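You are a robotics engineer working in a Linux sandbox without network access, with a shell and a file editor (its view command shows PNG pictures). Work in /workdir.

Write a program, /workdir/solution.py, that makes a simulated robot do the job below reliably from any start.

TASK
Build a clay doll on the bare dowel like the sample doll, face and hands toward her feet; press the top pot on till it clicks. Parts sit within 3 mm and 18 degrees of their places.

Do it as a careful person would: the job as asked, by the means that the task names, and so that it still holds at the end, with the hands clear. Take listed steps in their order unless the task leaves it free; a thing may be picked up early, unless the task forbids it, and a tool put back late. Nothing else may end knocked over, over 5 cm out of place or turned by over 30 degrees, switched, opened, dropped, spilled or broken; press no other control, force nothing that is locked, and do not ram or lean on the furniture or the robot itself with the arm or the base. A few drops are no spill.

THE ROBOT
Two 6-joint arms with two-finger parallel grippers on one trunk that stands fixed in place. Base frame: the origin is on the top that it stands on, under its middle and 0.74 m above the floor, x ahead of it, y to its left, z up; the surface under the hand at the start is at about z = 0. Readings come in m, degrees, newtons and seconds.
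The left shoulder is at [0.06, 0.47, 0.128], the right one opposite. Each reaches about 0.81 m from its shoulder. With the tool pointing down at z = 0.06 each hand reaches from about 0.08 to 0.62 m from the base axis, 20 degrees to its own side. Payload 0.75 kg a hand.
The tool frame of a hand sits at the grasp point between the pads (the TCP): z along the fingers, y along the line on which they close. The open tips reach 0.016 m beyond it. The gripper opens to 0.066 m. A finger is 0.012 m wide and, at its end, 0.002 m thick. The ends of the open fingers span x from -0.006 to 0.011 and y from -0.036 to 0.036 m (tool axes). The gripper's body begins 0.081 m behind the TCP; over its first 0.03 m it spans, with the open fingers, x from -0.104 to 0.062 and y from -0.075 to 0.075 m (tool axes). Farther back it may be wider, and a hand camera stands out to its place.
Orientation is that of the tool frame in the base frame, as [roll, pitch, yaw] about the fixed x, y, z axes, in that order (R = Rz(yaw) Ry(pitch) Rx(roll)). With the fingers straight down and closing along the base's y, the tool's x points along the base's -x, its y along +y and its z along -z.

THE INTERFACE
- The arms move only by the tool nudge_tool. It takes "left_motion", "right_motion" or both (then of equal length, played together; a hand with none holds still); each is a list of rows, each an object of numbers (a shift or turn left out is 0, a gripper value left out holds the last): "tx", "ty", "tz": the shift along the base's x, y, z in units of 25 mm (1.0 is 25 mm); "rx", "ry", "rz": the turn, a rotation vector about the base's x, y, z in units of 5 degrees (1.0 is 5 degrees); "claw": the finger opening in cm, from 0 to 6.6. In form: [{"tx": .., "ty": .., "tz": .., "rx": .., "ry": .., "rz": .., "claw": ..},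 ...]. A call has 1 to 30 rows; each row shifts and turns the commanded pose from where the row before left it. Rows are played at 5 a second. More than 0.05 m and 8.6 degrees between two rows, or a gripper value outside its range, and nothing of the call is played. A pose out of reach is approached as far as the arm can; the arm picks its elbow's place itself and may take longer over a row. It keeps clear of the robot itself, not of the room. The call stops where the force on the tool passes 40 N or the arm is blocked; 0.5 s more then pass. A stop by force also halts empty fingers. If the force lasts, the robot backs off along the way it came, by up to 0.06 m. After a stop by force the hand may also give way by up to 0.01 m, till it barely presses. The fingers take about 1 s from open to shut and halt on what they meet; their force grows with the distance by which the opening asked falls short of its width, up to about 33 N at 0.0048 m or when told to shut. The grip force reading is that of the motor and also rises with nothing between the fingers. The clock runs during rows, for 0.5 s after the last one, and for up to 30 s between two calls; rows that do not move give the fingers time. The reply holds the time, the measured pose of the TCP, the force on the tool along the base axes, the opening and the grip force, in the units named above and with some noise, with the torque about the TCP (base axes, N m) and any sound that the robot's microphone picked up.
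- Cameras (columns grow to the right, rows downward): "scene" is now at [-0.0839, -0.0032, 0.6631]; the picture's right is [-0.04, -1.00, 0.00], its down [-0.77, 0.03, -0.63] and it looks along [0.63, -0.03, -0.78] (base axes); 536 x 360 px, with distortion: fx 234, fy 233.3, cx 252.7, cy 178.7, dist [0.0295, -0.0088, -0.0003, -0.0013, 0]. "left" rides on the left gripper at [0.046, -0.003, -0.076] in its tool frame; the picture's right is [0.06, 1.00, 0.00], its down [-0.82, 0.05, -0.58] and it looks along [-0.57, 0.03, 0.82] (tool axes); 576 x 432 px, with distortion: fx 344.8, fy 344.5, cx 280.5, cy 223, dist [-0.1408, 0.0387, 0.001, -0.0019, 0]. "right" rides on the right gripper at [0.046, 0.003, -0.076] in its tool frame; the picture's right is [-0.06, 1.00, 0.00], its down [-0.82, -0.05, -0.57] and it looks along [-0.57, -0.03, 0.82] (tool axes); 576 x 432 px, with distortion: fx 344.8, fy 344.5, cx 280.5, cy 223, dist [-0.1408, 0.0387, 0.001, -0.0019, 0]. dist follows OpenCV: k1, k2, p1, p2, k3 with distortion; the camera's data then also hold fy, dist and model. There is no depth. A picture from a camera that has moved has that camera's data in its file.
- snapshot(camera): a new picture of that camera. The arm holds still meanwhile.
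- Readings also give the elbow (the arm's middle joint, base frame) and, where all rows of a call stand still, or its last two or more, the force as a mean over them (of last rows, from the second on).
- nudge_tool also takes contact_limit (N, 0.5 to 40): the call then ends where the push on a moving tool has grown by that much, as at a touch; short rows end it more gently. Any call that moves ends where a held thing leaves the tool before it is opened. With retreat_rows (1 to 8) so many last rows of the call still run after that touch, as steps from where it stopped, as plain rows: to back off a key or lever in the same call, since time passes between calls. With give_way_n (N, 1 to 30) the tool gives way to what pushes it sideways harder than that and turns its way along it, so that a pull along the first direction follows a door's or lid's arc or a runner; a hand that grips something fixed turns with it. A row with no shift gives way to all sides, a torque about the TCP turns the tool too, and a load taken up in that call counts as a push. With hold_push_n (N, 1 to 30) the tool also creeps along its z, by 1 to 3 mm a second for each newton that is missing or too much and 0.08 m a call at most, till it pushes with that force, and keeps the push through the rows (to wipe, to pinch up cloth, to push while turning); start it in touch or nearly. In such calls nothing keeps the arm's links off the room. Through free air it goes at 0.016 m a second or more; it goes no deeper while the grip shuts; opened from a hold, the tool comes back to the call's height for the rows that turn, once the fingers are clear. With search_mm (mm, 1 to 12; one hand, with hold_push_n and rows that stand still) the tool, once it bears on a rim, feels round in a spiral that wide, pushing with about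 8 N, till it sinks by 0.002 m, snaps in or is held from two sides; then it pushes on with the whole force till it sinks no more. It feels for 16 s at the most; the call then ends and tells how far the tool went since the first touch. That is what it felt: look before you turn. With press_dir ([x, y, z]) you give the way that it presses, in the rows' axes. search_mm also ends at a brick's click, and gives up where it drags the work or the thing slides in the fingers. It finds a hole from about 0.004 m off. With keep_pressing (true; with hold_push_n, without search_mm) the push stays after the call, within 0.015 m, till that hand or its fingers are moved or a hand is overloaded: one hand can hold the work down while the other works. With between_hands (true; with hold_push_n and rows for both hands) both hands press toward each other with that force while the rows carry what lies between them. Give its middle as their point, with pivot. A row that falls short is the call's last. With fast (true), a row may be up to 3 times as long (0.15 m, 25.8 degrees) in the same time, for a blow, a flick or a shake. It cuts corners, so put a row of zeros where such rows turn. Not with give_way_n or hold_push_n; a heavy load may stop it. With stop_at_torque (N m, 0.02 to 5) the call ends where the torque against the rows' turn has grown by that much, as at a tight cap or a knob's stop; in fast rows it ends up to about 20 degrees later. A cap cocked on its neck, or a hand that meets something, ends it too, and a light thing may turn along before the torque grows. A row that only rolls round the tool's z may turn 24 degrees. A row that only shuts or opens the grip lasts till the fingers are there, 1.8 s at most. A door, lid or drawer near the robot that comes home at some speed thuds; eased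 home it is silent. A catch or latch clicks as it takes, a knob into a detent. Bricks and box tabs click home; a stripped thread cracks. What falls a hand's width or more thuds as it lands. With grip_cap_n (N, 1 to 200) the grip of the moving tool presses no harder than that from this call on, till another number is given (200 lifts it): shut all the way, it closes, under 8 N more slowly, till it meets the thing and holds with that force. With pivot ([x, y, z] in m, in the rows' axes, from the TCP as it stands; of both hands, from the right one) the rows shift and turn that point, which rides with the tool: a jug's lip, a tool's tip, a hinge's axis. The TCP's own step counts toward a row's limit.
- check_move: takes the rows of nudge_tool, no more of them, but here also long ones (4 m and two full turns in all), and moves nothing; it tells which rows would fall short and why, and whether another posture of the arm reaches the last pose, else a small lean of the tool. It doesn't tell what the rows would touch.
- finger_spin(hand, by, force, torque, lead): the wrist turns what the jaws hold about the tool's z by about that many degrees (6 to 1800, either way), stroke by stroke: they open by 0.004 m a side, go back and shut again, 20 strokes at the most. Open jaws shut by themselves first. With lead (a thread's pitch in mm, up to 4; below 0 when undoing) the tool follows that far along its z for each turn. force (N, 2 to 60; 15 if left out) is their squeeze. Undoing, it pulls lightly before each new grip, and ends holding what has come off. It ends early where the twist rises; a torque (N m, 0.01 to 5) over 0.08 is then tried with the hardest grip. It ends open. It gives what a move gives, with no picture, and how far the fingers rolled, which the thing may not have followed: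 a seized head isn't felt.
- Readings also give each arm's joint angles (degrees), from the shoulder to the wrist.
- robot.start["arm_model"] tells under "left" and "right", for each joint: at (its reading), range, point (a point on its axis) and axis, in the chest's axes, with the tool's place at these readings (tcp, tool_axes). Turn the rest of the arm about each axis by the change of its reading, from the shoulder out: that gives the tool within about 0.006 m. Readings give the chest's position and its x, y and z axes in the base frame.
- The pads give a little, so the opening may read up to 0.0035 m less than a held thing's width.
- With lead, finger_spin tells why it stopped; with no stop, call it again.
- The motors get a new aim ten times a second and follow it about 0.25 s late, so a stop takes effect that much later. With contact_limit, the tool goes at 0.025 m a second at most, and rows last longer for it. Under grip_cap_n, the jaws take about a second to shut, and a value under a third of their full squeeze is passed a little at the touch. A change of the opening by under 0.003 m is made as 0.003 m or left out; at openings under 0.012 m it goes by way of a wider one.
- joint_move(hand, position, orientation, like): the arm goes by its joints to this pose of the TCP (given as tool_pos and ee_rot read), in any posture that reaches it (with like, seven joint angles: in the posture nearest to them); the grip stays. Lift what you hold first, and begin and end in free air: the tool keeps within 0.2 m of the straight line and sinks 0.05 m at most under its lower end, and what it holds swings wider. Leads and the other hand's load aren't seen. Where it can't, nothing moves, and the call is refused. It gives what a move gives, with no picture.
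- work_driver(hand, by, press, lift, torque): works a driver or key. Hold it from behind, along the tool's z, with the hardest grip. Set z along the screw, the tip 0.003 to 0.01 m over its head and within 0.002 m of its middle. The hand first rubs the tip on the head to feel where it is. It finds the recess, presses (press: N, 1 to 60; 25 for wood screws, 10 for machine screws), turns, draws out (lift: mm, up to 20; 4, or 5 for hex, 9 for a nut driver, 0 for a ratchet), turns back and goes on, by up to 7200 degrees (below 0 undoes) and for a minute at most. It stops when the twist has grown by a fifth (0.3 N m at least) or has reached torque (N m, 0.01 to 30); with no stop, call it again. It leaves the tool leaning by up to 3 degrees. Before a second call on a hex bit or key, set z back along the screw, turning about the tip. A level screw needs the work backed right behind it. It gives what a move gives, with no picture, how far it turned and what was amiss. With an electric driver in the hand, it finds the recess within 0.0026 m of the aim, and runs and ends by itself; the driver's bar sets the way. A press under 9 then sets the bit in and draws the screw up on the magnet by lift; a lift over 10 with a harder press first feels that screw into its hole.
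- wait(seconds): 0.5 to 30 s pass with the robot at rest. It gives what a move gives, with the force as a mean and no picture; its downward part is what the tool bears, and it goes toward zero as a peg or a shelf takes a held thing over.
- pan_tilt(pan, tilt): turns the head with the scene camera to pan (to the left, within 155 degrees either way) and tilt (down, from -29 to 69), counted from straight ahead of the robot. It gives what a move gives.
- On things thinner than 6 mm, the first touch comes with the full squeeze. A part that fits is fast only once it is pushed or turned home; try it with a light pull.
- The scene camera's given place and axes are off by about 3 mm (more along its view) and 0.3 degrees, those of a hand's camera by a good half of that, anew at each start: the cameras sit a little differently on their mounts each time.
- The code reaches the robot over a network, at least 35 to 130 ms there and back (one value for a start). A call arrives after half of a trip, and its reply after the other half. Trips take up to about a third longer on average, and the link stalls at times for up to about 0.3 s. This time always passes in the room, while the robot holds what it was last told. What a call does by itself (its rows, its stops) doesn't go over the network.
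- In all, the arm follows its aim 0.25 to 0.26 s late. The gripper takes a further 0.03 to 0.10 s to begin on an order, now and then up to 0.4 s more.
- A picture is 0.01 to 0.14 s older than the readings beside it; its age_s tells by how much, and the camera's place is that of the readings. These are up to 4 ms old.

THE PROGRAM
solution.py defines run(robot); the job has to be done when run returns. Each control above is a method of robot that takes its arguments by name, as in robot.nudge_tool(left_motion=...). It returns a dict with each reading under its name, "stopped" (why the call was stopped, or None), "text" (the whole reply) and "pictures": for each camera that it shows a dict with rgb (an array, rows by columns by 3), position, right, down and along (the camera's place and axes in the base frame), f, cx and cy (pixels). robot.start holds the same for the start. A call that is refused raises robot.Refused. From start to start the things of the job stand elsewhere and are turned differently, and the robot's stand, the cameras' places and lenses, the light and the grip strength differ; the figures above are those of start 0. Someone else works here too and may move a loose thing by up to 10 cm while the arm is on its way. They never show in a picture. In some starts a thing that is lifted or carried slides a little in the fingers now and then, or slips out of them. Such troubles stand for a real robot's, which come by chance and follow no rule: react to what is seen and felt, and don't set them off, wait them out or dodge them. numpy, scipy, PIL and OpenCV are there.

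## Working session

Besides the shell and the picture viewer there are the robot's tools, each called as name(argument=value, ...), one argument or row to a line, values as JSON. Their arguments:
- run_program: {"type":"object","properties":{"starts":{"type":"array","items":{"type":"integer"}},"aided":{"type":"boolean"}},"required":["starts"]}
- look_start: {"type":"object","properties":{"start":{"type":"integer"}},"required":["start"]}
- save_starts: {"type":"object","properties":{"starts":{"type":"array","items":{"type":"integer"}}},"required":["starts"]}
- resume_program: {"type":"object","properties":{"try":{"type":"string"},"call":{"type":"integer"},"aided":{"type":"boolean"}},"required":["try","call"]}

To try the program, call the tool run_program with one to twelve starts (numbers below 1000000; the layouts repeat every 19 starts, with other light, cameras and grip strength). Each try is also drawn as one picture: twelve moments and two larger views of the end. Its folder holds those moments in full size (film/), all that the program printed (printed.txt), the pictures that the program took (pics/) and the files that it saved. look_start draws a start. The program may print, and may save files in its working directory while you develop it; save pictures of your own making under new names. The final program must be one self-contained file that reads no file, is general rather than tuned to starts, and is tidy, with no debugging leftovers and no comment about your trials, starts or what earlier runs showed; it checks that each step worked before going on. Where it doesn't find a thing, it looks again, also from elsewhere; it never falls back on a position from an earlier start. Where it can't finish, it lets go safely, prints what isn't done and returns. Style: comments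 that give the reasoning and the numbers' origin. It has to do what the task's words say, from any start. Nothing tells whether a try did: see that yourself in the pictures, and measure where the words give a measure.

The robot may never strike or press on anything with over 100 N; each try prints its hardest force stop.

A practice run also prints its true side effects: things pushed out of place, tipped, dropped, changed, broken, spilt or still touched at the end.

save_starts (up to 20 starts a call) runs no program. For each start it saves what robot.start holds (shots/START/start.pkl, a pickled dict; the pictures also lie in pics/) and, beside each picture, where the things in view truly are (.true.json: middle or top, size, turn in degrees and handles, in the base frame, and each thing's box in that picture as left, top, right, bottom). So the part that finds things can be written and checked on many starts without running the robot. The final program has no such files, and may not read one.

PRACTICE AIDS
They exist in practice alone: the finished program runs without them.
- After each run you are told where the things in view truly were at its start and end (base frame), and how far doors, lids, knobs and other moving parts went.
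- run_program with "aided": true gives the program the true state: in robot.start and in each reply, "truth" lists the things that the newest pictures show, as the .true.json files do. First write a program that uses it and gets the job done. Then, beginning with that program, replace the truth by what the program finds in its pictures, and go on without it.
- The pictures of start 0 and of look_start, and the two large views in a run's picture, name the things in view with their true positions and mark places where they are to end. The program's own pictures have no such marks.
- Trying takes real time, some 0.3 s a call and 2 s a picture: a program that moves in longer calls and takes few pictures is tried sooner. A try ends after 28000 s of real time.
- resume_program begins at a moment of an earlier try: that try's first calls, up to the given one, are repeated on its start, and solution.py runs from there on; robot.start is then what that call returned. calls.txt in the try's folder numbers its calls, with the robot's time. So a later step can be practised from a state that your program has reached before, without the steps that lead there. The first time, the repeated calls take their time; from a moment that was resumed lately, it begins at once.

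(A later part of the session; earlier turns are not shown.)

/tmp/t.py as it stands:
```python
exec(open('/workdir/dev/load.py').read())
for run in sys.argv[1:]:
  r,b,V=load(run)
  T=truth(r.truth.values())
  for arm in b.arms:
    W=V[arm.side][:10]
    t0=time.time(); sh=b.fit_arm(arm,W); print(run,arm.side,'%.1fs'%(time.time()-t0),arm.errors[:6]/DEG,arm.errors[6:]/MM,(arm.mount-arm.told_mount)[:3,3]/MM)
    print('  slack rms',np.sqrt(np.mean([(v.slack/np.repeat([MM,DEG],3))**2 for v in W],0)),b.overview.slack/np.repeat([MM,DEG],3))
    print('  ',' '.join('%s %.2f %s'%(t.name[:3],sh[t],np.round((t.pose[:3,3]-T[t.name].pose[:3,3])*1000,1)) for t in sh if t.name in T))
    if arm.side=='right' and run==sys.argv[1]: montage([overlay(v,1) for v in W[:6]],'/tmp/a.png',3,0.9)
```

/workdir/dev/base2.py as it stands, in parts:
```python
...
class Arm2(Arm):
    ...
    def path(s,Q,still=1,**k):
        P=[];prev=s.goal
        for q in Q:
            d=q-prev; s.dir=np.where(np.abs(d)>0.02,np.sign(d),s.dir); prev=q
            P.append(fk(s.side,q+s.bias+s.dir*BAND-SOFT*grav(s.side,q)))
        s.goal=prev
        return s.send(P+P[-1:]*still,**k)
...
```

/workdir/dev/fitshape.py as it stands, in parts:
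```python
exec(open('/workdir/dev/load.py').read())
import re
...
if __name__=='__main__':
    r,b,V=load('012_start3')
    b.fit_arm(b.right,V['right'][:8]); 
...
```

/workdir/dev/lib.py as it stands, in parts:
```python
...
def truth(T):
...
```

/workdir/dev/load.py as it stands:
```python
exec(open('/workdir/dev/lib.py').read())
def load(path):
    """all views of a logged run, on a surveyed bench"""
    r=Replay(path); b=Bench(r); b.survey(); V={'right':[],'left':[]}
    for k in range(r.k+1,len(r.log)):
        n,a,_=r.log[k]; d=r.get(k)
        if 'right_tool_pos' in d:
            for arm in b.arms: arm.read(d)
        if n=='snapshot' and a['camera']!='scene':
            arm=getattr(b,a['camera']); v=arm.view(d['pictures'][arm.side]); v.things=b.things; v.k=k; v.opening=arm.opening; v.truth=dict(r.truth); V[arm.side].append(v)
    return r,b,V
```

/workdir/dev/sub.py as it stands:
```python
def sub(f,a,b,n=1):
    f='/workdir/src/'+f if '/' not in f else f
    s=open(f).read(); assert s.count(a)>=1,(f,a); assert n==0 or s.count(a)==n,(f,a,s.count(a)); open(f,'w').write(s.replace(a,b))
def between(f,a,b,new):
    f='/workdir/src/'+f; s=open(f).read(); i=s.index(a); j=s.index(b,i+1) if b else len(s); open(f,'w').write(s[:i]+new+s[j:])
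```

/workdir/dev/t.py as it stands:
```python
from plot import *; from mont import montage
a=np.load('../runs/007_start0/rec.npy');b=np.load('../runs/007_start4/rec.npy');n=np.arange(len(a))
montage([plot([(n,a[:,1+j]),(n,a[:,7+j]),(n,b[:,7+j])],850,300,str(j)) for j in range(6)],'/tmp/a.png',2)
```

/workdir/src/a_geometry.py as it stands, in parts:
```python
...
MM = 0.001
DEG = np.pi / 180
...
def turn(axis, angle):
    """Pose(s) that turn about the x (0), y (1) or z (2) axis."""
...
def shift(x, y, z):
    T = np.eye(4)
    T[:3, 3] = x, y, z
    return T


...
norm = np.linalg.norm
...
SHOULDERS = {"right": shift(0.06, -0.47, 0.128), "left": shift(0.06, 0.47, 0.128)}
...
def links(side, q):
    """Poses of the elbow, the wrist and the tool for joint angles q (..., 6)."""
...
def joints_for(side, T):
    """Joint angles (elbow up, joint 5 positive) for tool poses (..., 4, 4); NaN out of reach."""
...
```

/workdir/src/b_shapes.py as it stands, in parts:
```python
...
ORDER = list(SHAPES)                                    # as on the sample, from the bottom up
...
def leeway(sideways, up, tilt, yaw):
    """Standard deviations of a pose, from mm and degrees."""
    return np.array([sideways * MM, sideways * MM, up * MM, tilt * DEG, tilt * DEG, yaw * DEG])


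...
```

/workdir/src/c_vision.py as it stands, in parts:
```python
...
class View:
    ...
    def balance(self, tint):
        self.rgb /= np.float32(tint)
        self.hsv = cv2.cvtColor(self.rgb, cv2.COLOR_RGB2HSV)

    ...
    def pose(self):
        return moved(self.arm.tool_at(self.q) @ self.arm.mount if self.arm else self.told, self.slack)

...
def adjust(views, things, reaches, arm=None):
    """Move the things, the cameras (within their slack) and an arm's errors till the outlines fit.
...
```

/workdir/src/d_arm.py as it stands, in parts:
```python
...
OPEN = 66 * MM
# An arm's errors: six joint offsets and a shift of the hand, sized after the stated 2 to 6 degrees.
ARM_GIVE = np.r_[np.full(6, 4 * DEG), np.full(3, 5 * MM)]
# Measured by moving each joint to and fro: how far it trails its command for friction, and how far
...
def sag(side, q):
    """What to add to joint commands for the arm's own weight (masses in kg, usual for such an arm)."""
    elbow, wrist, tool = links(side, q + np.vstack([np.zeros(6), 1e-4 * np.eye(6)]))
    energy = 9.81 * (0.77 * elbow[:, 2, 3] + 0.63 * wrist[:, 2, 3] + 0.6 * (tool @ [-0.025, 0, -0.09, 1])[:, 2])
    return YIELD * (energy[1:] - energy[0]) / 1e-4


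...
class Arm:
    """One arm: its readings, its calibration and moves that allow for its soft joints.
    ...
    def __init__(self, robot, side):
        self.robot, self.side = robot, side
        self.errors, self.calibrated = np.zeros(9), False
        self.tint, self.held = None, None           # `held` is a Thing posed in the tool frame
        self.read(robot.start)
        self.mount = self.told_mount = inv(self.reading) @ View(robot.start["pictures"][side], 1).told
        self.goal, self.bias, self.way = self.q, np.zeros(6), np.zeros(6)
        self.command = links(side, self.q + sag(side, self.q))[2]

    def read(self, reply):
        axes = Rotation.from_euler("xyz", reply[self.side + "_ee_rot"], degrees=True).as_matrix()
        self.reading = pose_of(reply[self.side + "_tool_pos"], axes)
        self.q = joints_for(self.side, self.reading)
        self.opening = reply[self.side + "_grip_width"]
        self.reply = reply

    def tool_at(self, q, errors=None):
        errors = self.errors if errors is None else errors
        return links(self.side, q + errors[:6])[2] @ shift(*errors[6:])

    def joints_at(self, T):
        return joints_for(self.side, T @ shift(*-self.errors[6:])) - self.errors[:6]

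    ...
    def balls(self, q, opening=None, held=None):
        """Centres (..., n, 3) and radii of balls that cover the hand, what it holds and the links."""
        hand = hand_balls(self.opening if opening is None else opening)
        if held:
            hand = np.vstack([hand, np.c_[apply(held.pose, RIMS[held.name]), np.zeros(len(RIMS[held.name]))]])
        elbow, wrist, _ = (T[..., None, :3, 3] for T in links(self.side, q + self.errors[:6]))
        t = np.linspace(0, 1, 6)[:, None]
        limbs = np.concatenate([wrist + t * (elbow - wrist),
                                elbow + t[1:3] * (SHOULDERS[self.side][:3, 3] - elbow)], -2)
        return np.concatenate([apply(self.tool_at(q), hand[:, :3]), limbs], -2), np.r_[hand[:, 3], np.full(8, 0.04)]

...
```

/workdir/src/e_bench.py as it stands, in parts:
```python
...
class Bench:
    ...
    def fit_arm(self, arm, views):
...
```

```bash
cd /workdir && cat > /tmp/e.py <<'E'
import sys; sys.path.insert(0,'/workdir/dev')
from sub import *
sub('d_arm.py','''# An arm's errors: six joint offsets and a shift of the hand, sized after the stated 2 to 6 degrees.
ARM_GIVE = np.r_[np.full(6, 4 * DEG), np.full(3, 5 * MM)]''','''# An arm's errors: six joint offsets (sized after the stated 2 to 6 degrees), a shift of the hand
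# and a shift of the whole arm.
ARM_GIVE = np.r_[np.array([1, 1, 1, 4, 4, 4]) * DEG, np.full(3, 3 * MM), np.full(3, 12 * MM)]''')
sub('d_arm.py','self.errors, self.calibrated = np.zeros(9), False','self.errors, self.calibrated = np.zeros(len(ARM_GIVE)), False')
sub('d_arm.py','return links(self.side, q + errors[:6])[2] @ shift(*errors[6:])','return shift(*errors[9:]) @ links(self.side, q + errors[:6])[2] @ shift(*errors[6:9])')
sub('d_arm.py','return joints_for(self.side, T @ shift(*-self.errors[6:])) - self.errors[:6]','return joints_for(self.side, shift(*-self.errors[9:]) @ T @ shift(*-self.errors[6:9])) - self.errors[:6]')
sub('d_arm.py','''elbow + t[1:3] * (SHOULDERS[self.side][:3, 3] - elbow)], -2)''','''elbow + t[1:3] * (SHOULDERS[self.side][:3, 3] - elbow)], -2) + self.errors[9:]''')
E
python3 /tmp/e.py; python3 /tmp/t.py 011_start0 011_start3 011_start9; python3 dev/fitshape.py | tail -2
```

```text
011_start0 right 2.9s [-0.31  0.02 -0.35  1.94  4.11 -2.47] [-1.28  1.27  0.29 16.35  0.27 -0.02] [ 4.02 -0.1  -3.03]
  slack rms [0.47 0.26 0.23 0.15 0.08 0.13] [-0.38  1.38  0.46 -0.09  0.08  0.06]
   boa 0.93 [3.6 4.3 0.1] sta 0.88 [ 3.5  5.1 -0.3] sam 0.80 [4.7 5.1 0.1] fri 0.81 [3.8 5.4 0.2] ski 0.57 [ 7.3 -8.  -1.7] lar 0.81 [2.9 4.9 0.5] pad 0.45 [ 5.7  7.  -3.2] sma 0.38 [14.8  0.   6.7] nec 0.81 [3.1 4.5 0.6]
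011_start0 left 3.0s [-0.1  -0.02  0.21  0.05 -1.04  5.23] [1.15 0.96 0.63 2.74 5.84 0.56] [ 0.98 -0.94 -2.45]
  slack rms [0.17 0.23 0.14 0.03 0.04 0.03] [0.52 0.82 0.96 0.   0.1  0.12]
   boa 0.95 [ 4.8  6.  -0.1] sta 0.90 [ 4.7  6.2 -0.2] sam 0.79 [5.4 6.6 0.2] fri 0.90 [4.5 6.4 0.2] ski 0.49 [ 9.5 -8.7  4.2] lar 0.92 [4.6 5.9 0.1] pad 0.74 [ 4.8  6.4 -0.4] sma 0.63 [ 7.  -1.7  3.3] nec 0.82 [ 5.   5.6 -0.2]
011_start3 right 2.9s [-0.19 -0.33  0.32  2.82  1.74  4.71] [ 0.18  1.42  0.16 14.98 -3.44  0.16] [ 1.44 -0.34 -0.31]
  slack rms [0.34 0.23 0.12 0.11 0.08 0.1 ] [ 0.55  0.89 -0.58 -0.18  0.19  0.02]
   boa 0.96 [2.6 1.3 0.1] sta 0.89 [ 2.5  1.4 -0.3] sam 0.82 [1.2 1.5 0.2] fri 0.78 [2.8 1.3 0.7] ski 0.81 [2.5 1.2 0. ] lar 0.85 [2.9 1.6 0.5] pad 0.71 [ 3.2  0.5 -0.2] sma 0.76 [ 5.1 -0.8  0.6] nec 0.76 [2.4 1.7 0.6]
011_start3 left 2.8s [-0.09 -0.3  -0.15  1.08 -5.45  1.78] [  1.02   0.16  -1.53 -17.24  -1.57  -4.89] [-1.18 -0.15  3.09]
  slack rms [0.26 0.42 0.2  0.15 0.09 0.1 ] [ 1.11  1.45 -0.69 -0.25  0.16  0.03]
   boa 0.92 [3.6 1.3 0.1] sta 0.84 [ 3.4  1.3 -0.2] sam 0.79 [2.3 1.6 0.1] fri 0.87 [3.7 0.9 0.5] ski 0.85 [ 3.8  1.3 -0.4] lar 0.88 [4.2 1.7 1. ] pad 0.57 [4.  2.5 3.4] sma 0.55 [13.9 -9.4  3.7] nec 0.72 [3.8 0.9 0.1]
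011_start9 right 3.0s [ 0.61  0.15 -0.13 -1.49  3.16  2.54] [ 0.23  0.15 -0.43 10.14 -1.6  -0.02] [-1.33  2.13  0.42]
  slack rms [0.29 0.18 0.09 0.07 0.07 0.1 ] [-0.96  0.43  2.37  0.01  0.04 -0.1 ]
   boa 0.96 [-0.3 -2.5  0.1] sta 0.86 [-0.5 -1.8 -0.4] sam 0.82 [-0.7 -1.4  0.2] fri 0.90 [-4.3 -2.6  1.3] ski 0.86 [-1.2 -2.   0.5] lar 0.84 [-0.6 -2.1  0.6] pad 0.84 [-0.2 -2.2  0.1] sma 0.57 [ 4.1 -6.   0.6] nec 0.82 [-0.6 -2.   0.8]
011_start9 left 3.0s [-0.33  0.37  0.11  1.39  0.82 -4.02] [ 0.41 -0.31  0.08  2.51 -1.33  0.74] [-1.43  1.22 -1.47]
  slack rms [0.13 0.24 0.11 0.06 0.07 0.05] [ 0.04 -0.65  2.82  0.11  0.13 -0.02]
   boa 0.92 [-0.5 -1.1 -0.2] sta 0.86 [-0.7 -1.2 -0.1] sam 0.74 [-1.3 -0.6  0.3] fri 0.82 [-4.5 -1.9  0.1] ski 0.90 [-1.7 -1.5  1.1] lar 0.86 [-0.6 -1.3  0.4] pad 0.83 [-0.8 -1.1 -0.9] sma 0.55 [-0.2  0.7  2.9] nec 0.81 [-0.6 -1.7 -0.3]
[(92, np.float64(0.355)), (100, np.float64(0.355)), (108, np.float64(0.355)), (120, np.float64(0.355)), (131, np.float64(0.355)), (143, np.float64(0.307)), (155, np.float64(0.307)), (164, np.float64(0.307)), (175, np.float64(0.307)), (185, np.float64(0.307)), (194, np.float64(0.307)), (204, np.float64(0.307)), (216, np.float64(0.307)), (226, np.float64(0.307)), (235, np.float64(0.307)), (244, np.float64(0.307)), (252, np.float64(0.307))]Traceback (most recent call last):
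  File "/workdir/dev/fitshape.py", line 66, in <module>
    p,E=fit(L+R,things+[b.sample],p,(4,4,3,3,2,2,2,2),b.arms)
        ~~~^^^^^^^^^^^^^^^^^^^^^^^^^^^^^^^^^^^^^^^^^^^^^^^^^^
  File "/workdir/dev/fitshape.py", line 12, in fit
    S=build(p); D=[build(p+1e-3*e) for e in np.eye(len(p))]
  File "/workdir/dev/fitshape.py", line 7, in build
    g=dict(globals()); exec(text(p),g); return g['SHAPES']
                       ~~~~^^^^^^^^^^^
  File "<string>", line 17, in <module>
TypeError: ends() takes 4 positional arguments but 5 were given
```

```bash
cd /workdir && cat > /tmp/t2.py <<'E'
exec(open('/workdir/dev/load.py').read())
def setup(run):
    r,b,V=load(run)
    n=8 if '012' in run else 10
    b.fit_arm(b.right,V['right'][:n])
    for v in V['right'][n:]: v.balance(b.right.tint)
    R=[v for v in V['right'] if v.opening>0.06]; T0=truth(R[0].truth.values()); off=b.stand.pose[:3,3]-T0['stand'].pose[:3,3]
    ok=[n for n in ORDER if T0[n].tilt<2 and norm(truth(R[-1].truth.values())[n].pose-T0[n].pose)<.003]
    for n in ok: b.parts[n].pose=b.parts[n].home=shift(*off)@T0[n].pose; b.parts[n].give=leeway(10,.3,.3,10)
    things=[b.stand,b.sample,b.board]+[b.parts[n] for n in ok]
    for v in R: v.give=leeway(1,1,.3,.3)
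    adjust(R,things,(10,7,5,3,2),b.right)
    return b,R,things
G0=ARM_GIVE.copy(); base=Arm.tool_at
for run in ('012_start3','011_start0','011_start9'):
    ARM_GIVE=G0; Arm.tool_at=base
    b,R,things=setup(run); a=b.right; e0=a.errors.copy(); S=[v.slack for v in R]; P=[t.pose for t in things]
    for label,give in (('none',[]),('camrot',[.3*DEG]*2),('gain',[1e-9]*2+[.01]*6),('flex',[1e-9]*8+[1.]*4),('all',[.3*DEG]*2+[.01]*6+[1.]*4)):
        def tool_at(self,q,errors=None):
            e=np.zeros(24); x=self.errors if errors is None else errors; e[:len(x)]=x
            qq=q+e[:6]+e[14:20]*(q-np.array([1,0,1.5,0,1.1,0]))-sag(self.side,q)*np.r_[0,e[20:24],0]
            return shift(*e[9:12])@links(self.side,qq)[2]@shift(*e[6:9])@turn(0,e[12])@turn(1,e[13])
        Arm.tool_at=tool_at; ARM_GIVE=np.r_[G0,give]; a.errors=np.r_[e0,np.zeros(len(give))]
        for v,s in zip(R,S): v.slack=s; v.give=leeway(.5,.5,.15,.15)
        for t,p in zip(things,P): t.pose=p
        adjust(R,things,(3,2),a)
        print(run,label,len(R),np.sqrt(np.mean([(v.slack/np.repeat([MM,DEG],3))**2 for v in R],0)),a.errors[12:14]/DEG,a.errors[14:20]*100,a.errors[20:])
E
time python3 /tmp/t2.py
```

```text
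012_start3 none 67 [0.34 0.35 0.3  0.12 0.15 0.12] [] [] []
012_start3 camrot 67 [0.29 0.24 0.29 0.1  0.1  0.09] [-0.28 -0.03] [] []
012_start3 gain 67 [0.33 0.35 0.29 0.12 0.15 0.12] [-0.  0.] [-0.03  0.16  0.17  0.05  0.23 -0.03] []
012_start3 flex 67 [0.34 0.34 0.3  0.12 0.15 0.12] [-0.  0.] [ 0.  0.  0.  0.  0. -0.] [ 0.02 -0.19 -0.2  -0.44]
012_start3 all 67 [0.28 0.25 0.28 0.09 0.1  0.09] [-0.28 -0.01] [-0.08  0.2   0.15  0.05  0.14 -0.03] [-0.04  0.07  0.01 -0.21]
011_start0 none 19 [0.53 0.33 0.31 0.15 0.11 0.14] [] [] []
011_start0 camrot 19 [0.43 0.25 0.31 0.12 0.08 0.1 ] [-0.31 -0.08] [] []
011_start0 gain 19 [0.48 0.36 0.26 0.13 0.12 0.14] [-0. -0.] [-0.01  0.39  0.47  0.01  0.38 -0.05] []
011_start0 flex 19 [0.54 0.33 0.27 0.13 0.12 0.14] [-0. -0.] [ 0.  0.  0.  0.  0. -0.] [ 0.04 -0.81 -0.12 -0.39]
011_start0 all 19 [0.4  0.23 0.25 0.12 0.08 0.1 ] [-0.3  -0.06] [ 0.05  0.36  0.36 -0.06  0.25 -0.04] [ 0.01 -0.48 -0.11  0.08]
011_start9 none 19 [0.31 0.36 0.27 0.09 0.11 0.11] [] [] []
011_start9 camrot 19 [0.29 0.32 0.27 0.07 0.07 0.09] [-0.17 -0.12] [] []
011_start9 gain 19 [0.32 0.39 0.23 0.07 0.1  0.11] [-0. -0.] [ 0.03  0.15  0.21  0.18  0.25 -0.05] []
011_start9 flex 19 [0.34 0.35 0.25 0.08 0.09 0.11] [-0. -0.] [ 0.  0.  0. -0.  0. -0.] [-0.02 -0.   -0.48 -0.65]
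011_start9 all 19 [0.27 0.32 0.23 0.07 0.07 0.09] [-0.17 -0.11] [ 0.03  0.18  0.2  -0.15  0.15 -0.05] [-0.01  0.22 -0.32  0.28]
real	0m42.982s
user	0m44.962s
sys	0m0.352s
```

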